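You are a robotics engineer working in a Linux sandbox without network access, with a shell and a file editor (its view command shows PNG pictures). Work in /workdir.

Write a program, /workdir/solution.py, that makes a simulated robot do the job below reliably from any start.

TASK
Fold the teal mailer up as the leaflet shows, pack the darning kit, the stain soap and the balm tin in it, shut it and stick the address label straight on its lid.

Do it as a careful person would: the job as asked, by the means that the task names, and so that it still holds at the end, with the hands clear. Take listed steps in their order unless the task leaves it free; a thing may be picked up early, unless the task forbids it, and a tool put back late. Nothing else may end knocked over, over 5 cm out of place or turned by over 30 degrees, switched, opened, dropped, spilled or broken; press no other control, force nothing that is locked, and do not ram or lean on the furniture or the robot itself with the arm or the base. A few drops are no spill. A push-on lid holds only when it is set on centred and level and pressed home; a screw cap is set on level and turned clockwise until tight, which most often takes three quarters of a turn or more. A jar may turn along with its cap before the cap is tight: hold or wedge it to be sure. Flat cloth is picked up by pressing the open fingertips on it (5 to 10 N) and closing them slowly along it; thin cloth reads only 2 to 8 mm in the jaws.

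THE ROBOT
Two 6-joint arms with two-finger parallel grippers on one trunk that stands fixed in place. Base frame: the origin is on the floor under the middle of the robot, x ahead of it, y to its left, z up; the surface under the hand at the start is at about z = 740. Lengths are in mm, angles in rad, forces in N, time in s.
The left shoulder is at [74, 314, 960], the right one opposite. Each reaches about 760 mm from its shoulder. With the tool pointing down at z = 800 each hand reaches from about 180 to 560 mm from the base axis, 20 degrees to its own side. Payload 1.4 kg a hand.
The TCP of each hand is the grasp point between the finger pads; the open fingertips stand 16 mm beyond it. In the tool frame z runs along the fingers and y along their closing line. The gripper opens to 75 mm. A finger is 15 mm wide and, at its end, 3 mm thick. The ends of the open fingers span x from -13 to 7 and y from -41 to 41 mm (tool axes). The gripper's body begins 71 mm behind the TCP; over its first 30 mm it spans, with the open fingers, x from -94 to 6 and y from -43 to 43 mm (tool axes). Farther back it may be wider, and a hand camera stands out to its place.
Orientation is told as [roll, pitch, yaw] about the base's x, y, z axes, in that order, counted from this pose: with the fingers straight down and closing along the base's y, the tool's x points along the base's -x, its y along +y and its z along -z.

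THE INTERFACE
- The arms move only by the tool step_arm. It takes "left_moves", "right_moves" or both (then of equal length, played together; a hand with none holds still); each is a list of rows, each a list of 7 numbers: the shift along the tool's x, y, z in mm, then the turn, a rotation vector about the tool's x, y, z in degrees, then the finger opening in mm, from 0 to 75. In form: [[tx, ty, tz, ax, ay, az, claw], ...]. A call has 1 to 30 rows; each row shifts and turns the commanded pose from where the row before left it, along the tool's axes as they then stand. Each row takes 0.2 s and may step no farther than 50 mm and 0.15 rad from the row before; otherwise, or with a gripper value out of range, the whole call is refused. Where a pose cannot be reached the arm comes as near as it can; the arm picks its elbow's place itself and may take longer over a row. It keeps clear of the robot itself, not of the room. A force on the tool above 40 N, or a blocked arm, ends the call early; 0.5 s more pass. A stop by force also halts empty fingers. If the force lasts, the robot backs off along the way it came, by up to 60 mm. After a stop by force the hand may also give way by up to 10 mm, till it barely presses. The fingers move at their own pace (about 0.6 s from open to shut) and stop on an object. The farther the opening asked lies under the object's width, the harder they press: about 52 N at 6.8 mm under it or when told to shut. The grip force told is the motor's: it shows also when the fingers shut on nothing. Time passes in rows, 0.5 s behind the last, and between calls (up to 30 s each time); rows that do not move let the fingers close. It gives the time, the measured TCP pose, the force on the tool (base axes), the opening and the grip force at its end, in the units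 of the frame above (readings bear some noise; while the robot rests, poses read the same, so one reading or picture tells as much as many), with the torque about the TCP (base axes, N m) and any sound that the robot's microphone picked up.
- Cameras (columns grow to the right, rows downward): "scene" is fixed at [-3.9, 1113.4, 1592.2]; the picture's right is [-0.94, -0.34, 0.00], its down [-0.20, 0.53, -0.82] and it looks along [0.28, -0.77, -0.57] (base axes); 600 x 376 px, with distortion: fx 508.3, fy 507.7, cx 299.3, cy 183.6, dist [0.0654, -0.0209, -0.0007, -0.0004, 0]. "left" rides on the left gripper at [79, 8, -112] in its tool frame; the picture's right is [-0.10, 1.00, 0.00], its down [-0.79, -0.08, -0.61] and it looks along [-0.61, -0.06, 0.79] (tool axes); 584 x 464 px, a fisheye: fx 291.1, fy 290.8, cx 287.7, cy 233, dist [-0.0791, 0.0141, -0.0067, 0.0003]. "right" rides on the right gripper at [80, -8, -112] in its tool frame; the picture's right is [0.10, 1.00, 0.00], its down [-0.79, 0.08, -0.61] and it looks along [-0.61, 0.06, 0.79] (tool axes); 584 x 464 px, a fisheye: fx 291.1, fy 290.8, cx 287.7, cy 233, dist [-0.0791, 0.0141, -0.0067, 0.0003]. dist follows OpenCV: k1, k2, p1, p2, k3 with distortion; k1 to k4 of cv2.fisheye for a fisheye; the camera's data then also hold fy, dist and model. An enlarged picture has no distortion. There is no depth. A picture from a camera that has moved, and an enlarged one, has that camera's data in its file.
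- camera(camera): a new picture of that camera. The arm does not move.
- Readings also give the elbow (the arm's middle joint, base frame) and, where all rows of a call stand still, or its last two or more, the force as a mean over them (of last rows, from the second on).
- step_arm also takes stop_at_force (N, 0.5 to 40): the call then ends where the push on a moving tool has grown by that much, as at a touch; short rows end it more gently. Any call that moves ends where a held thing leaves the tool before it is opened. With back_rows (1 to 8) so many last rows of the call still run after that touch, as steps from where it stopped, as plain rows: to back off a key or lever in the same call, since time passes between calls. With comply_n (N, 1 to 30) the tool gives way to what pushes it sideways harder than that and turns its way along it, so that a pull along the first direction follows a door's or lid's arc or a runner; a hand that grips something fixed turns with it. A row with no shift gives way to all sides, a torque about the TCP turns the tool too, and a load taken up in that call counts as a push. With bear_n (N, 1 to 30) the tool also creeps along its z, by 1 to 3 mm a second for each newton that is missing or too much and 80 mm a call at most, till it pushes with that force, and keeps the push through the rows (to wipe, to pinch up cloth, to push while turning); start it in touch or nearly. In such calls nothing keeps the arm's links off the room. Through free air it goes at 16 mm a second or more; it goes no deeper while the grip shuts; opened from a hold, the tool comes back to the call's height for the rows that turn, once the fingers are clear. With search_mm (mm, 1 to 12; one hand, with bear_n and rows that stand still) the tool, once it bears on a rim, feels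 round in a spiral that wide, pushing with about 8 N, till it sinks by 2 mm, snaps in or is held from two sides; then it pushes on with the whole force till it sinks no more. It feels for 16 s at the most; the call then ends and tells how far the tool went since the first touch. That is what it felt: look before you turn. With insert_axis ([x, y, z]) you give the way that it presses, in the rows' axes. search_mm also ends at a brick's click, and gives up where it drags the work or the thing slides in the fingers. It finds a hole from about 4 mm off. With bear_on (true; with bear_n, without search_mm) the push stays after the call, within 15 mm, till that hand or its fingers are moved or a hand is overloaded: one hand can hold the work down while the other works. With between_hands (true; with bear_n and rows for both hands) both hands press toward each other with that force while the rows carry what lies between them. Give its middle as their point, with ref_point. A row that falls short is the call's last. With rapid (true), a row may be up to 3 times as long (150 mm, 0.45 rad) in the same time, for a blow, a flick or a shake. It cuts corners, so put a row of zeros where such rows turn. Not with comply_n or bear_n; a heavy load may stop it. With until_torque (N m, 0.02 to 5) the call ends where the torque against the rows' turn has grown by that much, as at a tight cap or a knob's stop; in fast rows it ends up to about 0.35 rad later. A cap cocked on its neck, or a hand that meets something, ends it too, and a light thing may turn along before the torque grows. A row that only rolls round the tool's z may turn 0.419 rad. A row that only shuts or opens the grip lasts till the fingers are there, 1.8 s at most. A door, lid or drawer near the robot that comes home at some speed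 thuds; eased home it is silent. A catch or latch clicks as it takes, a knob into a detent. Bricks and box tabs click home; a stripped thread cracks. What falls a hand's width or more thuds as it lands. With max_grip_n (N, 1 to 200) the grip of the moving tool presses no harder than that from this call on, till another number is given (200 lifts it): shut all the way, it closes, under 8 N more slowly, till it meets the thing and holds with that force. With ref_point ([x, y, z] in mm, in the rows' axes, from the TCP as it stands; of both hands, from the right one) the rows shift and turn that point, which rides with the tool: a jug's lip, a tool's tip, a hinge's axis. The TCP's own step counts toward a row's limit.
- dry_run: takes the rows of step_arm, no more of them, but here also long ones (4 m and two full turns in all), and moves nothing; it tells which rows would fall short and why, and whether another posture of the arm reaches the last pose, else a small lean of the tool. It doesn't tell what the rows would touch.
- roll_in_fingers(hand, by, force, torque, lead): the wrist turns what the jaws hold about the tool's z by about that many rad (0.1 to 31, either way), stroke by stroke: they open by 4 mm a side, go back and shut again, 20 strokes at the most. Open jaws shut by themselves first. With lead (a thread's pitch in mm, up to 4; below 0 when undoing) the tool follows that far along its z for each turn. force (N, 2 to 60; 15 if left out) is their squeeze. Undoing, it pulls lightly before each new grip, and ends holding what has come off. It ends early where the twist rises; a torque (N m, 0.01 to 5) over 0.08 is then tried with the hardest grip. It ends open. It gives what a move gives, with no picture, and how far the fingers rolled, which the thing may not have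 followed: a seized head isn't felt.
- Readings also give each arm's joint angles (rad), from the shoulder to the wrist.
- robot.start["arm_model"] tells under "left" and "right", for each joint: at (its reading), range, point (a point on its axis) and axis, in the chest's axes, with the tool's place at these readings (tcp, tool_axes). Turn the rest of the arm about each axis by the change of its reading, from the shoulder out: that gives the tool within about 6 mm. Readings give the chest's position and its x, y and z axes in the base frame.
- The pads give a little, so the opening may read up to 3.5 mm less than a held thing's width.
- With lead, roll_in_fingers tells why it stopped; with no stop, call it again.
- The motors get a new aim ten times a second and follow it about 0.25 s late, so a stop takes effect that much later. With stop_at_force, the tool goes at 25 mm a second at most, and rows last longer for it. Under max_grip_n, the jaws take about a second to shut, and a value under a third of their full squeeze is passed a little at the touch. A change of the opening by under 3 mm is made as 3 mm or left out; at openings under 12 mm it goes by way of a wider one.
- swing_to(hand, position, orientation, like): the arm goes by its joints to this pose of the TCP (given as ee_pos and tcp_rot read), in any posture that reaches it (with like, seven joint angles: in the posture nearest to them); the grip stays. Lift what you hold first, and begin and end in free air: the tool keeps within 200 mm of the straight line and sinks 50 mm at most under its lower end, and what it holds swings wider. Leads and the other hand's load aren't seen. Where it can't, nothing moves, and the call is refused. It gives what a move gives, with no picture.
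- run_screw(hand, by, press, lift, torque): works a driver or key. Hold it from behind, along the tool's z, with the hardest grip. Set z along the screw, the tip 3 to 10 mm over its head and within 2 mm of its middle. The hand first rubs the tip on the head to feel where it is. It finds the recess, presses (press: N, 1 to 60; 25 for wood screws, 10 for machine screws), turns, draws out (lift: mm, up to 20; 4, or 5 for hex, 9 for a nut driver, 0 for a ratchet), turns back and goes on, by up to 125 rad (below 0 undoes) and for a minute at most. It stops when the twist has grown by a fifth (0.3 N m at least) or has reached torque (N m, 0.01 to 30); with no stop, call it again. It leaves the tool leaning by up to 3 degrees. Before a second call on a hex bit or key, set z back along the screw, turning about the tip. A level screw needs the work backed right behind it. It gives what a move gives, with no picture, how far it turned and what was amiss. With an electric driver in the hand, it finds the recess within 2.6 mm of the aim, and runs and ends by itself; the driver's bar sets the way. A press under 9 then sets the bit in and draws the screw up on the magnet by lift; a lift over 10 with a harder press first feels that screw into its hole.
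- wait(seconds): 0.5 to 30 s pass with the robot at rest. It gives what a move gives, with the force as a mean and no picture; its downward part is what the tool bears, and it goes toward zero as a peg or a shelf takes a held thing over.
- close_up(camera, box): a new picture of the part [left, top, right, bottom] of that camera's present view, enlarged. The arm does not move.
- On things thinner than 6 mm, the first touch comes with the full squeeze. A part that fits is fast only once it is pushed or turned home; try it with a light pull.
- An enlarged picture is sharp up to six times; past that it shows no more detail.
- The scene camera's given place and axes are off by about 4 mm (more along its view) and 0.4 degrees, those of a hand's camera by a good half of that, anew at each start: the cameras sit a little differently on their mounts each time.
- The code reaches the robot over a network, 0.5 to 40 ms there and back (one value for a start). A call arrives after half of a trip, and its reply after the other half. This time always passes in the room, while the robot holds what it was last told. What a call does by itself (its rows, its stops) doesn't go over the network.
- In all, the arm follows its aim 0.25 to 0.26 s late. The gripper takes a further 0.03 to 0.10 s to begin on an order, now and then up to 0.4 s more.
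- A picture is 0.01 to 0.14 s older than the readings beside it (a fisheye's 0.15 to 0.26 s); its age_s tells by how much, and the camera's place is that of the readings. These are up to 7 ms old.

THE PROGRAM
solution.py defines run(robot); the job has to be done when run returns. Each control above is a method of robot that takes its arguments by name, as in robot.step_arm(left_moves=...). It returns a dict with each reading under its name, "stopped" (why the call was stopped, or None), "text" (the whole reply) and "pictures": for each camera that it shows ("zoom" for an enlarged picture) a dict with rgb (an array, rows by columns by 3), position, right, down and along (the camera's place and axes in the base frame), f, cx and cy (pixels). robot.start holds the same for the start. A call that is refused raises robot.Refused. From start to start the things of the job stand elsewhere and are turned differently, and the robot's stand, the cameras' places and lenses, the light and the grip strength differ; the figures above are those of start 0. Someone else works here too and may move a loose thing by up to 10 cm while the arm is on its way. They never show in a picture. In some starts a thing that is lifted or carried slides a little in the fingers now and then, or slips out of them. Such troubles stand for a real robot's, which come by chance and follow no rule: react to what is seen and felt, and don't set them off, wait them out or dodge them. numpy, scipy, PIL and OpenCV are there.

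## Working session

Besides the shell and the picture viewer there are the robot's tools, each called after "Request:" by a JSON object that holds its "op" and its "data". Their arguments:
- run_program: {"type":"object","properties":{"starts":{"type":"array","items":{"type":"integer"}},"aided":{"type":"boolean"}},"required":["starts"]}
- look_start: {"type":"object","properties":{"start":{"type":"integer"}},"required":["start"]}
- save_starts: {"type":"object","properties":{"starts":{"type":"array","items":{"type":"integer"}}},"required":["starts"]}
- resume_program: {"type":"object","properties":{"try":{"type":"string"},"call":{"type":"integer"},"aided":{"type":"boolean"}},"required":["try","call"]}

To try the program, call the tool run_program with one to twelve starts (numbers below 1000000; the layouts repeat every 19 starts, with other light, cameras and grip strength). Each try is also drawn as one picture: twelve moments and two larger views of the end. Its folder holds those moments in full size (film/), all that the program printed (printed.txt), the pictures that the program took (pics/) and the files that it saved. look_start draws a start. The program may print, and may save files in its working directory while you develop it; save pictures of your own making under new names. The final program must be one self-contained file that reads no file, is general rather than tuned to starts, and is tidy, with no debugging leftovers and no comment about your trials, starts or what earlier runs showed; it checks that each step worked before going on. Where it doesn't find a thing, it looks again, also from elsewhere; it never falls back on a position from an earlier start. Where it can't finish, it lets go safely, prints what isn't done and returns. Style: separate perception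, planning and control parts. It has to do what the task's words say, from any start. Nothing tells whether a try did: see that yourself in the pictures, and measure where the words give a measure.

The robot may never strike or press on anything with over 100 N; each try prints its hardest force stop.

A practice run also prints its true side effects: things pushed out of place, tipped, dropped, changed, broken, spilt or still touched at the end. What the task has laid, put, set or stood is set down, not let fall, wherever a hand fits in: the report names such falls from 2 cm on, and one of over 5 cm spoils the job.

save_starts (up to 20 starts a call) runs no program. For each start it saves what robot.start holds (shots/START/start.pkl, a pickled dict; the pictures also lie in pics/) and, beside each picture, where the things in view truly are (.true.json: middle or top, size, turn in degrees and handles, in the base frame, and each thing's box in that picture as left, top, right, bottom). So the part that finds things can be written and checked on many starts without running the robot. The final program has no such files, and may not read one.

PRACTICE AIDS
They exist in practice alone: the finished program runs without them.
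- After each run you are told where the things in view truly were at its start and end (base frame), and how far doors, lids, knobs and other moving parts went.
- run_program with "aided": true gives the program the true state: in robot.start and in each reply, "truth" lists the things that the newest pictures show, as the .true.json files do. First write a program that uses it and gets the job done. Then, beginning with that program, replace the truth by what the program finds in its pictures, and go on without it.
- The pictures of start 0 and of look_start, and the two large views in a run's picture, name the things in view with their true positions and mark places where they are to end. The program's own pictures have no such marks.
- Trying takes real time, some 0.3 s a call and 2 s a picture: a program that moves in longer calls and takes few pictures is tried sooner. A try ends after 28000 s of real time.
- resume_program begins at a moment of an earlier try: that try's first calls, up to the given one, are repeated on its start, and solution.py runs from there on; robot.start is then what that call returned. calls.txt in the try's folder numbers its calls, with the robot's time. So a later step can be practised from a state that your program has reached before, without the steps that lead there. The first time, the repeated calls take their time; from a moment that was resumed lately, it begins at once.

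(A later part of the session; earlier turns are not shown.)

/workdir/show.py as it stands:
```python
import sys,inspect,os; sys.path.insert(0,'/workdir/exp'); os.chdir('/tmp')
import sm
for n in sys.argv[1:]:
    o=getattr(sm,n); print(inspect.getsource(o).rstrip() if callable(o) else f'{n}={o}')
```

```bash
cd /workdir && cat src/geom.py src/camera.py src/mailer.py
```

```text
import numpy as np
from scipy.spatial.transform import Rotation

DOWN = np.diag([-1.0, 1.0, -1.0])
EX, EY, EZ = np.eye(3)


def vec(*a):
    return np.array(a, float)


def unit(v):
    return np.asarray(v, float) / np.linalg.norm(v)


def rot(axis, deg):
    return Rotation.from_rotvec(unit(axis) * np.radians(deg)).as_matrix()


def rotvec(R):
    return Rotation.from_matrix(R).as_rotvec()


def exp_rot(w):
    a = np.sqrt(w[0] ** 2 + w[1] ** 2 + w[2] ** 2)
    K = np.array([[0, -w[2], w[1]], [w[2], 0, -w[0]], [-w[1], w[0], 0]])
    if a < 1e-9:
        return np.eye(3) + K
    return np.eye(3) + np.sin(a) / a * K + (1 - np.cos(a)) / a ** 2 * K @ K


def pose(p=(0, 0, 0), R=None):
    T = np.eye(4)
    T[:3, 3] = p
    if R is not None:
        T[:3, :3] = R
    return T


def inv(T):
    return pose(-T[:3, :3].T @ T[:3, 3], T[:3, :3].T)


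def apply(T, P):
    return np.asarray(P, float) @ T[:3, :3].T + T[:3, 3]


def shifted(T, d):
    return pose(T[:3, 3] + d, T[:3, :3])


def hinge(point, axis, deg):
    R = rot(axis, deg)
    return pose(np.asarray(point, float) - R @ point, R)


def blend(A, B, s):
    w = rotvec(A[:3, :3].T @ B[:3, :3])
    return pose(A[:3, 3] + s * (B[:3, 3] - A[:3, 3]), A[:3, :3] @ exp_rot(s * w))


def gap(A, B):
    """Distance (mm) and angle (degrees) between two poses."""
    return (np.linalg.norm(A[:3, 3] - B[:3, 3]),
            np.degrees(np.linalg.norm(rotvec(A[:3, :3].T @ B[:3, :3]))))


def heading(T):
    return np.degrees(np.arctan2(T[1, 0], T[0, 0]))


def wrap(deg, period=360.0):
    return (deg + period / 2) % period - period / 2


def tool_axes(along, camera_side):
    """Tool orientation from the fingers' direction and the side on which the camera rides."""
    z = unit(along)
    x = unit(np.asarray(camera_side, float) - z * (z @ camera_side))
    return np.column_stack([x, np.cross(z, x), z])


def from_rpy(rpy):
    return Rotation.from_euler('xyz', rpy).as_matrix() @ DOWN


def to_rpy(R):
    return Rotation.from_matrix(R @ DOWN).as_euler('xyz')


class Chain:
    """Forward and inverse kinematics of one arm, from the model that the robot tells."""
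    USED = [0, 1, 3, 4, 5, 6]

    def __init__(self, model, chest):
        def pick(key):
            return np.array(model[key], float)[self.USED]
        self.at, self.range = pick('at'), pick('range')
        self.point = pick('point') + chest
        self.axis = pick('axis') / np.linalg.norm(pick('axis'), axis=1)[:, None]
        axes = Rotation.from_matrix(np.array(model['tool_axes']).T).as_matrix()
        self.home = pose(np.array(model['tcp']) + chest, axes)

    def solve(self, T):
        """Joint angles for pose T in closed form (limits not applied), or None where it is too far."""
        P, A = self.point, self.axis
        z0, z = self.home[:3, 2], T[:3, 2]
        wrist0 = P[5] + z0 * (z0 @ (P[4] - P[5]))
        wrist = apply(T @ inv(self.home), wrist0)
        out0 = np.cross(A[1], EZ)
        out0 *= np.sign(out0 @ (wrist0 - P[0]))
        out = unit((wrist - P[0]) * (1, 1, 0))

        def planar(v, ahead=out0):
            return complex(v @ ahead, v[2])
        upper, fore, hand = planar(P[2] - P[1]), planar(P[3] - P[2]), planar(wrist0 - P[3])
        pitch = np.angle(planar(z, out) / planar(z0))
        span = planar(wrist - P[0], out) - planar(P[1] - P[0]) - hand * np.exp(1j * pitch)
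        c = (abs(upper) ** 2 + abs(span) ** 2 - abs(fore) ** 2) / (2 * abs(upper) * abs(span))
        if abs(c) > 1:
            return None
        elbow = abs(upper) * np.exp(1j * (np.angle(span) + np.arccos(c)))
        turns = np.diff([0, np.angle(elbow / upper), np.angle((span - elbow) / fore), pitch])
        side = np.cross(out0, EZ)
        change = np.zeros(6)
        change[0] = np.arctan2(np.cross(out0, out)[2], out0 @ out) * A[0][2]
        change[1:4] = turns * np.sign(A[1:4] @ side)
        rest = exp_rot(-side * pitch) @ exp_rot(-A[0] * change[0]) @ T[:3, :3]
        change[4] = np.arctan2(np.cross(z0, rest[:, 2]) @ A[4], z0 @ rest[:, 2])
        x0, x = self.home[:3, 0], exp_rot(-A[4] * change[4]) @ rest[:, 0]
        change[5] = np.arctan2(np.cross(x0, x) @ A[5], x0 @ x)
        middle = self.range.mean(1)
        return middle + wrap(self.at + change - middle, 2 * np.pi)

    def frames(self, q):
        """Tool pose, and a point on and the direction of each joint's axis."""
        R, t = np.eye(3), np.zeros(3)
        points, axes = np.empty((6, 3)), np.empty((6, 3))
        for i in range(6):
            points[i], axes[i] = R @ self.point[i] + t, R @ self.axis[i]
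            R = R @ exp_rot(self.axis[i] * (q[i] - self.at[i]))
            t = points[i] - R @ self.point[i]
        return pose(t, R) @ self.home, points, axes

    def fk(self, q):
        return self.frames(q)[0]

    def jacobian(self, q):
        T, points, axes = self.frames(q)
        return T, np.vstack([np.cross(axes, T[:3, 3] - points).T, axes.T])

    def ik(self, T, q0, steps=40):
        """Joint angles (limits not applied) nearest to q0 for pose T, and the remaining error."""
        q = np.array(q0, float)
        weight = vec(1, 1, 1, 200, 200, 200)
        for _ in range(steps):
            now, J = self.jacobian(q)
            e = np.r_[T[:3, 3] - now[:3, 3], rotvec(T[:3, :3] @ now[:3, :3].T)] * weight
            if np.linalg.norm(e) < 0.05:
                break
            J = J * weight[:, None]
            dq = np.linalg.solve(J.T @ J + 30 * np.eye(6), J.T @ e)
            q += dq * min(1.0, 0.4 / np.abs(dq).max())
        return q, np.linalg.norm(e)

    def margin(self, q):
        return min((q - self.range[:, 0]).min(), (self.range[:, 1] - q).min())
import cv2
import numpy as np
from geom import *


class View:
    """One picture with its camera: pose (x right, y down, z along) and lens."""

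    def __init__(self, data):
        self.rgb = np.ascontiguousarray(data['rgb'])
        self.height, self.width = self.rgb.shape[:2]
        axes = np.column_stack([data['right'], data['down'], data['along']])
        self.pose = pose(data['position'], Rotation.from_matrix(axes).as_matrix())
        self.f = vec(data['f'], data.get('fy', data['f']))
        self.centre = vec(data['cx'], data['cy'])
        self.fisheye = data.get('model') == 'fisheye'
        self.dist = np.array(data.get('dist', np.zeros(5)), float)

    def pixels(self, P):
        """Pixels of points given in the camera's own axes."""
        x, y, z = P[..., 0], P[..., 1], P[..., 2]
        k = self.dist
        if self.fisheye:
            r = np.hypot(x, y) + 1e-9
            t = np.minimum(np.arctan2(r, z), 1.5)
            s = t * (1 + t * t * (k[0] + t * t * (k[1] + t * t * (k[2] + t * t * k[3])))) / r
            a, b = x * s, y * s
        else:
            z = np.maximum(z, 1.0)
            a, b = x / z, y / z
            r2 = np.minimum(a * a + b * b, 1.5)
            s = 1 + r2 * (k[0] + r2 * (k[1] + r2 * k[4]))
            a, b = (a * s + 2 * k[2] * a * b + k[3] * (r2 + 2 * a * a),
                    b * s + k[2] * (r2 + 2 * b * b) + 2 * k[3] * a * b)
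        return np.stack([a, b], -1) * self.f + self.centre

    def project(self, P, camera=None):
        return self.pixels(apply(inv(self.pose if camera is None else camera), P))

    def rays(self, uv):
        """Unit directions of pixels, in the camera's own axes."""
        ab = (np.asarray(uv, float) - self.centre) / self.f
        k = self.dist
        if self.fisheye:
            r = np.linalg.norm(ab, axis=-1) + 1e-9
            t = r.copy()
            for _ in range(12):
                t = np.minimum(r / (1 + t * t * (k[0] + t * t * (k[1] + t * t * (k[2] + t * t * k[3])))), 1.5)
            return np.concatenate([ab * (np.sin(t) / r)[..., None], np.cos(t)[..., None]], -1)
        d = np.concatenate([ab, np.ones(ab.shape[:-1] + (1,))], -1)
        for _ in range(6):
            d[..., :2] += (np.asarray(uv, float) - self.pixels(d * 100)) / self.f
        return d / np.linalg.norm(d, axis=-1, keepdims=True)

    def on_plane(self, uv, z):
        d = self.rays(uv) @ self.pose[:3, :3].T
        return self.pose[:3, 3] + d * ((z - self.pose[2, 3]) / np.minimum(d[..., 2:], -1e-3))

    def inside(self, uv, border=2):
        ok = ((uv[..., 0] >= border) & (uv[..., 0] < self.width - 1 - border)
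              & (uv[..., 1] >= border) & (uv[..., 1] < self.height - 1 - border))
        if self.fisheye:
            ok &= np.linalg.norm((uv - self.centre) / self.f, axis=-1) < 0.94
        return ok


def sample(image, uv):
    """Bilinear samples of an image at an array of pixels."""
    flat = uv.reshape(-1, 2).astype(np.float32)
    count = len(flat)
    grid = np.zeros((-(-max(count, 1) // 1024) * 1024, 2), np.float32)
    grid[:count] = flat
    out = cv2.remap(image, grid.reshape(-1, 1024, 2), None, cv2.INTER_LINEAR, borderMode=cv2.BORDER_REPLICATE)
    return out.reshape((-1,) + image.shape[2:])[:count].reshape(uv.shape[:-1] + image.shape[2:])
import numpy as np
from geom import *

TABLE = 740.0
CARD = 3.0
SIDE = {'left': 1, 'right': -1}


def both_halves(half):
    return half + [(x, -y) for x, y in half[::-1]]


def cut_pattern():
    """The blank's panels: name -> (parent, point on the crease, its axis, outline), in the flat blank's frame."""
    ear = [(65.5, 100), (66, 155), (70, 159), (113, 159), (127, 133), (129, 100)]
    panels = {
        'base': (None, (0, 0), EY, both_halves([(-64, 103), (64, 103)])),
        'front': ('base', (-64, 0), EY, both_halves([(-121, 0), (-124, 7), (-131, 10), (-131, 100), (-64, 100)])),
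        'back': ('base', (64, 0), -EY, both_halves([(64, 100), (132.5, 100)])),
        'lid': ('back', (132.5, 0), -EY, both_halves([(132.5, 92), (255, 92)])),
        'tuck': ('lid', (255, 0), -EY, both_halves([(255, 87), (296, 87), (310, 81), (316, 67)])),
    }
    for side, s in SIDE.items():
        for name, parent, y, outline in (
                ('front ear', 'front', 100, [(-x, y) for x, y in ear]),
                ('back ear', 'back', 100, ear),
                ('wing', 'lid', 92, [(134, 92), (138, 107), (150, 123), (170, 139.5), (186, 149.5), (227, 150), (248, 92)]),
                ('outer', 'base', 103, [(-64, 103), (-64, 171), (64, 171), (64, 103)]),
                ('top', side + ' outer', 171, [(-62, 171), (-62, 178), (62, 178), (62, 171)]),
                ('inner', side + ' top', 178, [(-60, 178), (-58, 242.6), (58, 242.6), (60, 178)])):
            panels[f'{side} {name}'] = (parent, (0, s * y), s * EX, [(x, s * y) for x, y in outline])
    return {name: (parent, vec(*point, CARD / 2), axis, np.array([(*p, CARD / 2) for p in outline], float))
            for name, (parent, point, axis, outline) in panels.items()}


PANELS = cut_pattern()


def panel_pose(name, folds):
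    """Where the folds (degrees, by panel) take a panel of the flat blank."""
    parent, point, axis, _ = PANELS[name]
    if parent is None:
        return np.eye(4)
    return panel_pose(parent, folds) @ hinge(point, axis, folds.get(name, 0.0))
```

```bash
cd /workdir && cat src/arms.py && cat exp/x1.py
```

```text
import re
import numpy as np
from geom import *

HANDS = ('left', 'right')
TIP = 16.0


class Trouble(Exception):
    """A step did not work out."""


class Arm:
    """One arm: its readings, its commanded pose, and the calibration between read and true poses.

    The calibration holds six joint offsets (degrees), the shift and turn of the arm's foot and
    the shift and turn of the camera on its mount (mm, degrees).
    """
    SAG = np.radians([0, 0.08, 0.12, 0.3, 0, 0])
    STIFFNESS = vec(80, 80, 80, 10, 10, 10)

    def __init__(self, name, start):
        self.name = name
        self.chain = Chain(start['arm_model'][name], np.array(start['chest position']))
        self.calibration = np.zeros(18)
        self.update(start)
        self.command, self.command_q = self.read, self.q
        self.opening = self.width
        self.push = np.zeros(3)
        self.aim = self.pose

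    def update(self, reply):
        n = self.name
        self.read = pose(reply[n + '_ee_pos'], from_rpy(reply[n + '_tcp_rot']))
        self.q = self.chain.ik(self.read, np.array(reply[n + '_joint angles'])[Chain.USED], 4)[0]
        self.width = reply[n + '_gripper_width']
        self.force = np.array(reply.get(n + '_mean force', reply[n + '_wrist_force']), float)

    def sag(self, q):
        T, P, A = self.chain.frames(q)
        weights = [(12, (P[1] + P[2]) / 2), (10, (P[2] + P[3]) / 2), (4.5, (P[3] + P[4]) / 2),
                   (4, P[5]), (7, apply(T, (-40, 0, -100)))]
        torque = np.zeros(6)
        for j in (1, 2, 3):
            for w, c in weights[j - 1:]:
                torque[j] += w * (A[j][1] * (c - P[j])[0] - A[j][0] * (c - P[j])[1]) / 1000
        return self.SAG * torque

    def foot(self, c):
        p = self.chain.point[0]
        R = exp_rot(np.radians(c[9:12]))
        return pose(p - R @ p + c[6:9], R)

    def true_at(self, q, calibration=None, sag=None):
        c = self.calibration if calibration is None else calibration
        return self.foot(c) @ self.chain.fk(q + np.radians(c[:6]) + (self.sag(q) if sag is None else sag))

    def joints_for(self, T, seed):
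        """Motor angles that put the tool truly at T, and what is left of the error."""
        c = self.calibration
        offset = np.radians(c[:6])
        q, error = self.chain.ik(inv(self.foot(c)) @ T, seed + offset)
        return q - offset - self.sag(q), error

    @property
    def pose(self):
        return self.true_at(self.q)

    def lead(self, q, push):
        """How far the motors' aim has to lead for the fingertips to exert a force."""
        T, J = self.chain.jacobian(q)
        return J.T @ np.r_[push, np.cross(TIP * T[:3, 2], push)] / 1000 / self.STIFFNESS

    def set_command(self, T):
        self.command, self.command_q = T, self.chain.ik(T, self.q)[0]
        self.push, self.aim = np.zeros(3), self.true_at(self.command_q)


class Way:
    """A waypoint: the tool's true pose, and optionally the opening and the force it exerts."""

    def __init__(self, T=None, opening=None, push=None):
        self.T, self.opening, self.push = T, opening, push

    def after(self, last):
        return Way(last.T if self.T is None else self.T, last.opening if self.opening is None else self.opening,
                   last.push if self.push is None else np.array(self.push, float))


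class Mover:
    """Moves the hands along true poses in the base frame."""

    def __init__(self, robot, start):
        self.robot = robot
        self.arms = {h: Arm(h, start) for h in HANDS}
        self.reply = start

    def __getitem__(self, hand):
        return self.arms[hand]

    def take(self, reply):
        self.reply = reply
        for arm in self.arms.values():
            arm.update(reply)

    def steps(self, paths, speed, turn):
        """Rows of (motor angles, waypoint) through the waypoints, of which each hand has equally many."""
        rows = {h: [] for h in paths}
        at = {h: Way(self[h].aim, self[h].opening, self[h].push) for h in paths}
        q = {h: self[h].command_q for h in paths}
        for k in range(len(next(iter(paths.values())))):
            to = {h: (p[k] if isinstance(p[k], Way) else Way(p[k])).after(at[h]) for h, p in paths.items()}
            seconds = max(max(gap(at[h].T, to[h].T) / vec(speed, turn)) for h in paths)
            seconds = max([seconds] + [np.linalg.norm(to[h].push - at[h].push) / 20 for h in paths]
                          + [abs(to[h].opening - at[h].opening) / 70 for h in paths])
            n = max(1, int(np.ceil(seconds * 5 - 0.01)))
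            for h in paths:
                a, b = at[h], to[h]
                for s in np.arange(1, n + 1) / n:
                    way = Way(blend(a.T, b.T, s), a.opening + s * (b.opening - a.opening), a.push + s * (b.push - a.push))
                    q[h], error = self[h].joints_for(way.T, q[h])
                    if error > 1 or self[h].chain.margin(q[h]) < 0:
                        raise Trouble(f'the {h} hand cannot reach {np.round(way.T[:3, 3])} {np.round(q[h], 2)}')
                    rows[h].append((q[h] + self[h].lead(q[h], way.push), way))
            at = to
        return rows

    def refined(self, rows):
        """The rows, with those split that step farther than the robot allows."""
        out = {h: [] for h in rows}
        last = {h: self[h].command_q for h in rows}
        for row in zip(*rows.values()):
            row = dict(zip(rows, row))
            n = 1 + int(max(max(gap(self[h].chain.fk(last[h]), self[h].chain.fk(q)) / vec(46, 8.2))
                            for h, (q, _) in row.items()))
            for h, (q, way) in row.items():
                out[h] += [(last[h] + (q - last[h]) * (i + 1) / n, way) for i in range(n)]
                last[h] = q
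        return out

    def play(self, rows, rest=0, **options):
        """Sends the rows; tells whether all of them ran."""
        rows = {h: r + r[-1:] * rest for h, r in rows.items()}
        while len(next(iter(rows.values()))):
            rows = self.refined(rows)
            part = {h: r[:30] for h, r in rows.items()}
            poses = {h: [self[h].command] + [self[h].chain.fk(q) for q, _ in r] for h, r in part.items()}
            moves = {}
            for h, P in poses.items():
                steps = [inv(A) @ B for A, B in zip(P, P[1:])]
                moves[h + '_moves'] = [[*np.round(D[:3, 3], 4).tolist(),
                                        *np.round(np.degrees(rotvec(D[:3, :3])), 4).tolist(),
                                        round(float(way.opening), 1)] for D, (_, way) in zip(steps, part[h])]
            self.take(self.robot.step_arm(**moves, **options))
            stopped = self.reply['stopped'] or ''
            if 'left the tool' in stopped:
                done = int(re.search(r'row (\d+)', stopped).group(1))
                print('   RESUME', stopped)
                for h in poses:
                    self[h].set_command(self[h].read)
                rows = {h: r[min(done, len(r) - 1):] for h, r in rows.items()}
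                continue
            if stopped or 'out of reach' in self.reply['text']:
                print('   STOP', self.reply['stopped'], [l for l in self.reply['text'].split('\n') if 'out of reach' in l])
                for h, P in poses.items():
                    self[h].set_command(self[h].read if 'now the measured' in stopped else nearest_on_path(P, self[h].read))
                return False
            for h, r in part.items():
                arm, (q, way) = self[h], r[-1]
                arm.command, arm.command_q = poses[h][-1], q
                arm.aim, arm.opening, arm.push = way.T, way.opening, way.push
            rows = {h: r[30:] for h, r in rows.items()}
        return True

    def move(self, speed=150, turn=36, rest=0, left=None, right=None, **options):
        """Straight lines through true poses, at speed (mm/s) and turn (degrees/s) at the most."""
        paths = {h: p if isinstance(p, list) else [p] for h, p in (('left', left), ('right', right)) if p is not None}
        return self.play(self.steps(paths, speed, turn), rest, **options)

    def go(self, hand, path, **options):
        return self.move(**{hand: path}, **options)

    def swing(self, rest=0, **targets):
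        """Joint-space move to motor angles."""
        n = 1
        for h, q in targets.items():
            q0 = self[h].command_q
            P = [self[h].chain.fk(q0 + (q - q0) * s) for s in np.linspace(0, 1, 11)]
            d, a = np.array([gap(A, B) for A, B in zip(P, P[1:])]).max(0) * 10
            n = max(n, int(max(d / 42, a / 7.8)) + 1)
        rows = {h: [self[h].command_q + (q - self[h].command_q) * (i + 1) / n for i in range(n)]
                for h, q in targets.items()}
        return self.play({h: [(q, Way(self[h].true_at(q), self[h].opening, np.zeros(3))) for q in qs]
                          for h, qs in rows.items()}, rest)


def nearest_on_path(poses, T):
    best = None
    for A, B in zip(poses, poses[1:]):
        for s in np.linspace(0, 1, 9):
            P = blend(A, B, s)
            d, a = gap(P, T)
            if best is None or d * d + a * a < best[0]:
                best = d * d + a * a, P
    return best[1]
import sys,pickle,numpy as np
sys.path.insert(0,'/workdir/src')
from arms import *
np.set_printoptions(precision=1,suppress=True,linewidth=200)
SHORT={'front wall':'F','back wall':'B','lid':'L','tuck flap':'T','left outer wall':'lo','left wall top':'lt','left inner wall':'li','right outer wall':'ro','right wall top':'rt','right inner wall':'ri','left front ear':'lfe','right front ear':'rfe','left back ear':'lbe','right back ear':'rbe','left lid wing':'lw','right lid wing':'rw'}
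def tstr(tr):
    s=''
    for t in tr or []:
        if t['name']=='teal mailer': s+='%s %g t%g '%(t['centre'],t['yaw']+90,t['tilt'])
    return s+' '.join(sorted('%s=%g'%(SHORT.get(t['name'][12:],t['name'][12:]),t['now']) for t in tr or [] if 'now' in t and abs(t['now'])>0.25))
class X(Mover):
    def __init__(s,robot,n=9):
        st=dict(pickle.load(open(f'/workdir/shots/{n}/start.pkl','rb')))
        super().__init__(robot,st); s.truth=None; s.n=n
        C=pickle.load(open('/workdir/exp/calib.pkl','rb'))
        for h in HANDS: s[h].calibration=C[n][h]; s[h].aim=s[h].pose
        s.take(robot.start); s.log=[]
        k=s.key()
        if robot.start['time_s']>0:
            want=np.array(os.path.basename(k).split('_'),float)
            near=[f for f in os.listdir('/tmp/states') if (np.abs(np.array(f.split('_'),float)-want)<=(.25,1,1)).all()]
            k=max(('/tmp/states/'+f for f in near),key=os.path.getmtime)
            for h,v in pickle.load(open(k,'rb')).items(): s[h].command,s[h].command_q,s[h].opening,s[h].push,s[h].aim=v
    def key(s):
        r=s.reply; return '/tmp/states/%.1f_%.0f_%.0f'%(r['time_s'],sum(r['left_ee_pos']),sum(r['right_ee_pos']))
    def play(s,*a,**k):
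        ok=super().play(*a,**k)
        for h,r in a[0].items(): s.log.append(dict(h=h,rows=[q for q,_ in r],rest=a[1],ok=ok,q=s[h].q,F=s.reply[h+'_wrist_force'],m=s.reply[h+'_moment']))
        pickle.dump(s.log,open('moves.pkl','wb'))
        if FAKE:
            import clear,inspect
            seen={}
            for i in range(0,len(next(iter(a[0].values())))):
                for o in clear.report(s,getattr(s,'goal',None),getattr(s,'folds',None),lim=6,q={h:s[h].joints_for(r[i][1].T,r[i][0])[0] for h,r in a[0].items()}):
                    k,d=o.rsplit(' ',1); seen[k]=min(seen.get(k,99),float(d))
            if seen: builtins.print([(f.function,f.lineno) for f in inspect.stack() if f.function[1]=='_' or f.function[:5]=='sweep'][:1],seen)
            return ok
        os.makedirs('/tmp/states',exist_ok=True)
        pickle.dump({h:(s[h].command,s[h].command_q,s[h].opening,s[h].push,s[h].aim) for h in HANDS},open(s.key(),'wb')); return ok
    def take(s,r):
        super().take(r); s.truth=r.get('truth',s.truth)
    def clear(s,tag,M,**folds):
        if FAKE:
            import clear; builtins.print(tag,clear.report(s,M,{k.replace('_',' '):v for k,v in folds.items()}))
    def fold(s,**f): s.folds=None if not f else {**(getattr(s,'folds',None) or {}),**{k.replace('_',' '):v for k,v in f.items()}}
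    def M(s):
        t=[t for t in s.truth if t['name']=='teal mailer'][0]
        return pose((*t['centre'][:2],740),rot(EZ,t['yaw']+90))
    def pic(s,cam='scene',box=None):
        r=s.robot.close_up(camera=cam,box=[int(b) for b in box]) if box is not None else s.robot.camera(camera=cam)
        s.truth=r.get('truth',s.truth); return list(r['pictures'].values())[0]
    def say(s,tag,h=None,M=np.eye(4)):
        x=''
        if h: x='tip %s err %s F %s w%.1f'%(apply(inv(M)@s[h].pose,(0,0,TIP)),M[:3,:3].T@(s[h].pose[:3,3]-s[h].aim[:3,3]),M[:3,:3].T@s[h].force,s[h].width)
        print(tag,x,'|',tstr(s.truth))
def tip(M,p,R,point=(0,0,TIP)):
    return M@pose(p,R)@pose(-np.array(point,float))
import builtins
_f=open('log.txt','w')
def print(*a): builtins.print(*a,file=_f,flush=True)
import arms; arms.print=print
import os; FAKE=os.getcwd()=='/tmp/fake'
if FAKE: X.M=lambda s: s.goal
def ang(x,n):
    r=[t['now'] for t in x.truth if 'now' in t and SHORT.get(t['name'][12:],t['name'][12:])==n]
    return r[0] if r else np.nan
def sind(a): return np.sin(np.radians(a))
def cosd(a): return np.cos(np.radians(a))

def drag(x,G):
    if FAKE: x.goal=pose((436,37,740),rot(EZ,-14))
    M=x.M()
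    RR=tool_axes((0.3,.2,-1),(-1,0,0)); RL=tool_axes((0.3,-.2,-1),(-1,0,0))
    def both(M,z,X=84,Y=170,**k): x.move(right=Way(tip(M,(X,-Y,z),RR),0),left=Way(tip(M,(X,Y,z),RL),0),**k)
    both(M,90);both(M,15,rest=1);both(M,-3,rest=1,speed=40);both(M,-3,70,163,speed=40)
    both(G,-3,62,162,speed=60,turn=15,rest=2); x.say('drag','left',G)
    both(G,50,90,170); x.goal=G
def side(h): return 1 if h=='left' else -1
def mir(h,R,p=None):
    S=np.diag([1.,side(h),1]); return S@R@S
def at(M,h,p,R,point=(0,0,TIP)):
    s=vec(1,side(h),1); return M@pose(s*p,mir(h,R))@pose(-s*point)
def scoop(x,h,E,say=lambda t:None,depth=22,t0=12,inside=32,end_yaw=0):
    """E: frame at the edge, y outward (mirrored for the right hand)"""
    R0=tool_axes((0,0,-1),(-1,0,0)); P=(-6,37.5,16)
    def w(Y,z,t,tw=0,yaw=10): return at(E,h,(6,Y,z),rot(EZ,-yaw)@rot(EX,-t)@rot(EY,-tw)@R0,P)
    x.go(h,Way(w(18,35,t0),75),rest=1); x.go(h,w(13,8,t0)); x.go(h,w(13,-5,t0),speed=50)
    x.go(h,w(-depth,-3,t0),speed=50); say('in')
    x.go(h,w(-depth,19,t0),speed=50); say('lift')
    x.go(h,w(-depth,19,t0,32),speed=50); say('twist')
    x.go(h,w(-depth,19,56,32),speed=50); say('tilt')
    x.go(h,w(-inside,12,58,10,end_yaw),speed=50); say('slide')
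def cz(x,n):
    r=[t['centre'][2]-741.5 for t in x.truth if SHORT.get(t['name'][12:],t['name'][12:])==n]
    return r[0] if r else np.nan
def jump(x,**P):
    f=getattr(x,'folds',None); x.folds=None
    x.swing(**{h:x[h].joints_for(T,x[h].chain.solve(T))[0] for h,T in P.items()}); x.folds=f
def to(x,rest=0,**P): x.swing(rest,**{h:x[h].joints_for(T,x[h].chain.solve(T))[0] for h,T in P.items()})
```

```bash
cd /workdir && python3 show.py scoop2 slot lidgrip press drag k_back k_front fgrip hold sweep k_backear c_present rollway r_raise finger fway k_roll l_seat k_home dgrip k_swap; cat exp/gen.py
```

```text
def scoop2(x,M,say,depth=16,t0=12,lift=19,rdepth=14):
    """left wing, right hand blocks the right wing"""
    E=M@pose((197,150,0)); R0=tool_axes((0,0,-1),(-1,0,0)); P=(-6,37.5,16)
    def w(Y,z,t,tw=0,yaw=10): return at(E,'left',(6,Y,z),rot(EZ,-yaw)@rot(EX,-t)@rot(EY,-tw)@R0,P)
    def b(Y,z): return tip(M,(203,-150-Y,z),rot(EX,5)@rot(EY,-22)@R0,(7,3,16))
    x.move(left=Way(w(18,35,t0),75),right=Way(b(18,35),0),rest=1); x.move(left=w(13,8,t0),right=b(13,8))
    x.move(left=w(13,-5,t0),right=b(13,-5),speed=50)
    x.move(left=w(-depth,-3,t0),right=b(-rdepth,-3),speed=50); say('in')
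    x.go('left',w(-depth,lift,t0),speed=50); say('lift')
    x.go('left',w(-depth,lift,t0,32),speed=50); say('twist')
    x.go('left',w(-depth,lift,56,32),speed=50); say('tilt')
    x.go('left',w(-32,lift-7,58,10,-12),speed=50); say('slide')
    x.go('right',[b(13,5),b(13,40)])
def slot(M,phi,opening=35,h=0):
    L=M@hinge((64,0,1.5),EY,-phi)
    b=np.interp(phi,[0,30,90,130],[-12,-12,28,33]); e=np.interp(phi,[0,70,100,130],[32,10,0,-15])
    R=rot(EZ,-b)@rot(EX,e-90)@tool_axes((0,0,-1),(-1,0,0))@rot(EZ,-max(phi-100,0)*.9)
    return Way(L@pose((np.interp(phi,[10,60],[197,194]),np.interp(phi,[10,20],[115,76]),-1.5-np.interp(phi,[10,20],[32,14])*np.tan(np.radians(max(e,0)))+h),R)@pose((0,-opening/2,-16)),opening)
def lidgrip(M,B,phi,opening=0,out=0,b=33):
    L=M@hinge((64,0,1.5),EY,-B)@hinge((132.5,0,1.5),EY,B-phi)
    return Way(L@pose((194,76,0),rot(EZ,-b)@rot(EX,-90)@tool_axes((0,0,-1),(-1,0,0)))@pose((0,0,-16-out)),opening)
def press(x,h,M,p,R,force=16):
    x.go(h,[Way(tip(M,(*p,45),R),0)]); x.go(h,[tip(M,(*p,12),R),tip(M,(*p,2),R),Way(push=(0,0,-force))],speed=70,rest=1)
def drag(x,G):
    if FAKE: x.goal=pose((436,37,740),rot(EZ,-14))
    M=x.M()
    RR=tool_axes((0.3,.2,-1),(-1,0,0)); RL=tool_axes((0.3,-.2,-1),(-1,0,0))
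    def both(M,z,X=84,Y=170,**k): x.move(right=Way(tip(M,(X,-Y,z),RR),0),left=Way(tip(M,(X,Y,z),RL),0),**k)
    both(M,90);both(M,15,rest=1);both(M,-3,rest=1,speed=40);both(M,-3,70,163,speed=40)
    both(G,-3,62,162,speed=60,turn=15,rest=2); x.say('drag','left',G)
    both(G,50,90,170); x.goal=G
def k_back(x,G=pose((425,5,740),rot(EZ,-20)),end=154,force=24,hold_s=12):
    x.goal=G; x.go('left',[Way(lidgrip(G,125,132).T,push=(0,0,0)),lidgrip(G,141,148),Way(push=(0,0,-3))],speed=60,turn=20,rest=2); x.say('over','left',G)
    look(x,(0,0,60)); M=x.M(); R=lean(3,12,215); x.fold(back=138,lid=8)
    def p(B,off=0,r=56): return tipat(M,apply(hinge((64,0,1.5),EY,-B),(64+r,-40,-off)),R)
    x.go('right',[Way(tip(M,(40,-170,130),R),0),p(138,50),p(138,6)],rest=1); x.say('above','right',M); x.fold()
    for B,f in ((141,8),(146,16),(150,22),(end,force)):
        x.move(right=Way(p(B),push=M[:3,:3]@vec(-.25,0,-1)*f),left=Way(lidgrip(M,B,min(B+4,155)).T,push=(0,0,-2)),speed=50,rest=3); x.say('back %d'%f,'right',M)
    for i in range(3):
        x.take(x.robot.wait(seconds=hold_s/3)); x.say('held','right',M)
    look(x,(0,0,60))
    x.go('right',[Way(p(146),push=(0,0,0)),p(138,10),p(138,50),tip(M,(40,-170,130),R)],rest=1); x.say('off','left',M)
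    x.goal=G=pose((405,10,740),rot(EZ,25)); x.go('left',[Way(lidgrip(M,125,130).T,push=(0,0,0)),lidgrip(G,102,104)],rest=2,speed=80,turn=25); x.say('up','left',G); mark(x,'back done')
def k_front(x,G=pose((400,10,740),rot(EZ,33)),B=88,G2=pose((400,10,740),rot(EZ,-6))):
    def Tp(G,t): return G@hinge((112,0,0),EY,t)
    x.goal=G
    x.move(left=[lidgrip(G,B+4,B+4)]+[lidgrip(Tp(G,t),b,b) for t,b in ((10,80),(26,74))],rest=2,speed=80,turn=20); x.say('tipped','left',G); look(x,(0,0,60))
    Mt=Tp(G,26); tilt=26
    if not FAKE:
        t=[t for t in x.truth if t['name']=='teal mailer'][0]; Mt=pose(t['centre'],rot(EZ,t['yaw']+90)@rot(EY,t['tilt']))@pose((0,0,-1.5)); tilt=t['tilt']
        G=pose(apply(Mt,(112,0,0))*(1,1,0)+(0,0,740),rot(EZ,t['yaw']+90))@pose((-112,0,0))
    x.goal=Mt; x.fold(back=B,left_back_ear=-44,right_back_ear=-44)
    to(x,right=fgrip(Mt,0,30,50-tilt,75,90,Y=-66).T)
    x.go('right',[fgrip(Mt,0,30,50-tilt,75,70,Y=-66),fgrip(Mt,0,30,50-tilt,Y=-66)],rest=1); x.fold(); x.goal=G
    x.go('right',fgrip(Mt,0,30,50-tilt,0,Y=-66),rest=2); x.say('pinch','right',G)
    S=((16,40),(7,65),(0,88)); G1=pose((400,10,740),rot(EZ,33))
    x.move(right=[fgrip(Tp(G,t),F,30,Y=-66) for t,F in S]+[Way(push=(0,0,-8))],left=[hold(Tp(G1,t),B-t/2) for t,F in S]+[hold(G1,B,4)],rest=2,turn=25)
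    x.say('down','right',G); look(x,(0,0,60)); mark(x,'front 88')
    A=x['left'].aim; x.go('left',[Way(push=(0,0,0)),Way(opening=50),A@pose((0,0,-100))])
    x.goal=G=G2; x.go('left',Way(tip(G,(0,280,170),lean(10,-30,150)),0))
    x.go('right',[Way(G@wallgrip(90,r=30,Y=-66),push=(0,0,-2)),Way(push=(0,0,-14))],speed=60,turn=20,rest=2); x.say('hold','right',G); look(x,(0,0,40),200); mark(x,'held')
def fgrip(M,F,r=32,e=0,opening=None,out=0,b=30,Y=-60):
    W=M@hinge((-64,0,1.5),EY,F)
    return Way(W@pose((-64-r,Y,1.5),rot(EY,e)@tool_axes((cosd(b),sind(b),0),(0,-1,0)))@pose((0,0,-16-out)),opening)
def hold(G,B,force=0):
    """left hand on the lid, pushing along the back wall"""
    return Way(lidgrip(G,B,B).T,push=G[:3,:3]@vec(-cosd(B),0,-sind(B))*force)
def sweep(x,h,name,M,end=170,hold=15):
    if name=='front':
        def e(a,**k): return M@mirror(h,ear(-1,a,lean(10,-40,160),**k))
        A0=[e(-45,rho=90,z=90),e(-45,rho=75,z=30),e(-45,rho=54)]
    else:
        def e(a,**k): return M@mirror(h,backear(a,52,28,0,15,**k))
        A0=[e(30,rho=120,z=60),e(-18,rho=100,z=25),e(-32,rho=52)]
    x.go(h,[Way(A0[0],0)]+A0[1:],rest=1); x.fold()
    x.go(h,[e(a) for a in (-10,20,50,75,100,125,145,end)],speed=70,rest=2); x.say(name+' ear',h,M)
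    x.take(x.robot.wait(seconds=hold))
    x.go(h,[e(135),e(110),e(85),e(70,off=15),e(70,rho=60,off=70,z=70)],speed=100,rest=2); look(x,(0,0,40),200); mark(x,name+' ear')
def k_backear(x,h,hold=8,end=170):
    M=x.M(); x.fold(back=92,front=90,**{h+' back ear':-44})
    def e(a,**k): return M@mirror(h,backear(a,52,28,0,15,**k))
    def p(X,Y,z): return M@mirror(h,tipat(np.eye(4),(X,Y,z),rot(EX,-52)@rot(EY,-15)@NAT))
    x.go(h,[Way(p(60,230,60),0),p(138,190,25),p(135,135,12)],rest=1); x.say('behind',h,M); x.fold()
    for P in ([p(100,138,12),p(72,143,12)],[e(15,z=12)],[e(35,z=12)],[e(a) for a in (50,75,100)],[e(a) for a in (125,145,end)]):
        x.go(h,P,speed=70,rest=2); x.say('back ear',h,M)
    x.take(x.robot.wait(seconds=hold))
    x.go(h,[e(135),e(110),e(85),e(70,off=15),e(70,rho=60,off=70,z=70)],speed=100,rest=2); look(x,(0,0,40),200); mark(x,'back ear')
def c_present(x,h='right',tilt=9,pivot=200,z=25):
    M=x.M(); o=other(h); A=x[o].aim; s=side(h); push=x[o].push
    def u(Y,z): return Way(M@mirror(h,tip(np.eye(4),(-10,Y,z),rot(EZ,15)@rot(EX,-52)@rot(EY,-10)@NAT,(0,37.5,16))),75)
    x.go(h,[u(270,100),u(258,z)])
    x.go(o,[Way(push=(0,0,0)),M@hinge((0,-s*pivot,0),EX,s*tilt)@inv(M)@A],rest=2,turn=15); x.say('rolled',o,M); look(x,(0,s*120,40),200); print('height',cz(x,h[0]+'i'))
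    x.go(h,u(198,z),rest=1,speed=80); x.say('under',h,M)
    x.go(o,[A,Way(push=push)],rest=1,turn=15); x.say('back',o,M); mark(x,'presented')
def rollway(M,h,o,i,t,w,X=-10,r=42,fw=10,yaw=0,f=0):
    R=rot(EY,-fw)@rot(EX,-t)@rot(EZ,-yaw)@NAT
    T=tipat(np.eye(4),flap(o,i,r)+(X,0,0),R,(7*sind(yaw)*np.interp(i,[90,130],[0,1]),w/2,16))
    a=o+i
    return Way(M@mirror(h,T),w,M[:3,:3]@vec(0,-side(h)*sind(a),cosd(a))*f)
def r_raise(x,h,fw=24):
    M=x.M()
    def r(*a,**k): return rollway(M,h,*a,**k)
    x.go(h,[r(22,0,55,75,-12,27,fw=10,f=2),r(36,0,55,75,-14,25,fw=12,f=3),r(55,0,44,75,-22,30,fw=fw,f=2),r(72,0,32,75,-25,35,fw=fw,f=2),r(92,0,24,75,-25,35,fw=fw,f=2)],speed=70,rest=2); x.say('raised',h,M)
    x.go(h,[r(70,0,35,75,-25,40,fw=fw),r(45,0,48,75,-25,45,fw=fw),r(36,0,50,75,-25,110,fw=10)],speed=110,rest=1); mark(x,'raised')
def finger(h,o,i,t,w,X=-25,r=46,fw=25,yaw=0,off=3):
    R=rot(EX,-t)@rot(EZ,-yaw)@rot(EY,-fw)@NAT
    return mirror(h,tipat(np.eye(4),flap(o,i,r,off)+(X,0,0),R,(0,-w/2,16)))
def fway(M,h,o,i,t,w,f=0,**k):
    a=o+i; return Way(M@finger(h,o,i,t,w,**k),w,M[:3,:3]@vec(0,-side(h)*sind(a),cosd(a))*f)
def k_roll(x,h,X=-20):
    look(x,(0,side(h)*80,60),200); M=x.M()
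    def r(o,i,t,w,f=0,**k): return fway(M,h,o,i,t,w,f,**{'X':X,'fw':22,**k})
    x.go(h,[r(34,0,42,0,r=95,fw=15),r(36,0,42,0,r=42,fw=15),r(55,0,36,20,2,r=42,fw=20),r(75,0,25,50,2,r=44),r(92,0,15,75,2,r=45),r(92,30,8,75,4,r=45),r(92,65,0,75,4,r=45),r(92,100,-7,75,4,r=45,off=1),r(91,130,-7,66,3,r=48,off=0),r(90,156,-3,36,2,r=48,off=0)],speed=70,rest=2); x.say('roll',h,M)
    x.go(h,Way(M@dgrip(h,X,32,22)@pose((0,-side(h)*3,0)),0,(0,0,0)),rest=3); x.say('pinch',h,M); print(sounds(x))
    for i in range(5):
        if x[h].width<10: break
        x.go(h,[Way(opening=x[h].width+7),M@dgrip(h,X,15,22)@pose((0,-side(h)*2,0))],rest=1); x.say('lower',h,M)
        x.go(h,Way(opening=0),rest=3); x.say('again',h,M); print(sounds(x))
    x.take(x.robot.wait(seconds=4)); x.say('wait',h,M); x.wall=side(h)*apply(inv(M)@x[h].pose,(0,0,10))[1]; x.Mw=M@pose((0,side(h)*(x.wall-99.5),0))
    x.go(h,Way(opening=30),rest=3); x.say('open',h,M); print(sounds(x)); mark(x,'rolled')
def l_seat(x,h,M,X=-20):
    for i in range(6):
        x.go(h,[Way(opening=20,push=(0,0,0)),M@dgrip(h,X,28,22)],rest=1,max_grip_n=10)
        x.go(h,Way(opening=0),rest=9); g=x.reply[h+'_grasp_force']; heard=sounds(x)
        if not heard: x.go(h,Way(M@dgrip(h,X,18,22),push=(0,0,-15)),rest=2,speed=30); heard=sounds(x)
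        print('seat',g,x[h].width,heard,[ang(x,h[0]+n) for n in 'oti'])
        if heard: break
    x.go(h,[Way(x[h].pose,push=(0,0,0)),Way(opening=30)],rest=1,max_grip_n=200)
def k_home(x,h,X=-5):
    M=x.Mw
    def p(z,Y=96.5,yaw=90): return M@mirror(h,tipat(np.eye(4),(X,Y,z),rot(EY,-15)@rot(EZ,yaw)@NAT))
    x.go(h,[M@dgrip(h,-20,92,22),Way(p(90),0),p(79)],rest=1); x.say('over',h,M)
    for f in (3,10,18):
        x.go(h,Way(p(70),push=(0,0,-f)),speed=40,rest=2); x.say('press %d'%f,h,M); print('   ',sounds(x))
    x.go(h,[Way(push=(0,0,0)),p(110),p(130,220,0)],rest=2); look(x,(0,0,50),200); mark(x,'home')
def dgrip(h,X=-15,z=35,fw=25,out=0): return mirror(h,tipat(np.eye(4),(X,99.5,z),rot(EY,-fw)@NAT))@pose((0,0,-out))
def k_swap(x,G=pose((400,62,740),rot(EZ,8))):
    M=x.M(); x.fold(back=90,front=88,left_outer=90,left_top=90,left_inner=90,left_front_ear=90,left_back_ear=90,right_back_ear=-35)
    x.go('left',[Way(M@dgrip('left',z=100),40),M@dgrip('left')],rest=1); x.go('left',Way(opening=0),rest=2); x.say('pinch','left',M)
    A=x['right'].aim; x.go('right',[Way(push=(0,0,0)),Way(opening=40),A@pose((0,0,-80)),shifted(A@pose((0,0,-80)),(20,-90,30))],rest=1); x.say('free','left',M)
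    x.goal=G; x.fold(); x.go('left',[Way(G@dgrip('left'),push=(0,0,-2)),Way(push=(0,0,-14))],speed=60,turn=20,rest=2); x.say('hold','left',G); look(x,(0,0,40),200); mark(x,'swapped')
from clear import *
def sind(a): return np.sin(np.radians(a))
def cosd(a): return np.cos(np.radians(a))
def mirror(h,T):
    S=np.diag([1.,SIDE[h],1,1]); return S@T@S
def wallgrip(F=90,b=30,Y=-60,r=36):
    return hinge((-64,0,1.5),EY,F)@pose((-64-r,Y,1.5),tool_axes((cosd(b),sind(b),0),(0,-1,0)))@pose((0,0,-16))
def ear(s,a,R,rho=42,z=14,off=7):
    """s=-1 front, +1 back (left side)"""
    return tipat(np.eye(4),(s*(64-rho*sind(a)+off*cosd(a)),100+rho*cosd(a)+off*sind(a),z),R)
def flap(o,i,r=45,off=2):
    """point on the outer face of the inner wall: outer wall at o, top creases together at i"""
    T=panel_pose('left inner',{'left outer':o,'left top':i/2,'left inner':i/2})
    return apply(T,(0,178+r,-off))
def roll(o,i,t,w,X=0,r=40,tw=0,yaw=0):
    p=flap(o,i,r)+(X,0,0)
    return tipat(np.eye(4),p,rot(EZ,-yaw)@rot(EX,-t)@rot(EY,-tw)@tool_axes((0,0,-1),(-1,0,0)),(0,w/2,16))
NAT=tool_axes((0,0,-1),(-1,0,0))
def backear(a,l0=50,l1=30,yaw=0,pitch=0,rho=42,z=14,off=7):
    l=np.interp(a,[60,120],[l0,l1])
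    return ear(1,a,rot(EZ,yaw+.6*max(a-90,0))@rot(EX,-l)@rot(EY,-pitch)@NAT,rho,z,off)
def frontpush(F,b=30,Y=-50,pitch=5,r=50,w=24):
    p=apply(hinge((-64,0,1.5),EY,F),(-64-r,Y,0))
    R=rot(EY,-pitch)@tool_axes((0,sind(b),-cosd(b)),(0,-1,0))
    return tipat(np.eye(4),p,R,(0,-np.sign(R[0,1])*w/2,16))
def bothears(pitch=26,z=3,X=0,Y=101):
    return tipat(np.eye(4),(X,Y,z),rot(EY,-pitch)@NAT)
```

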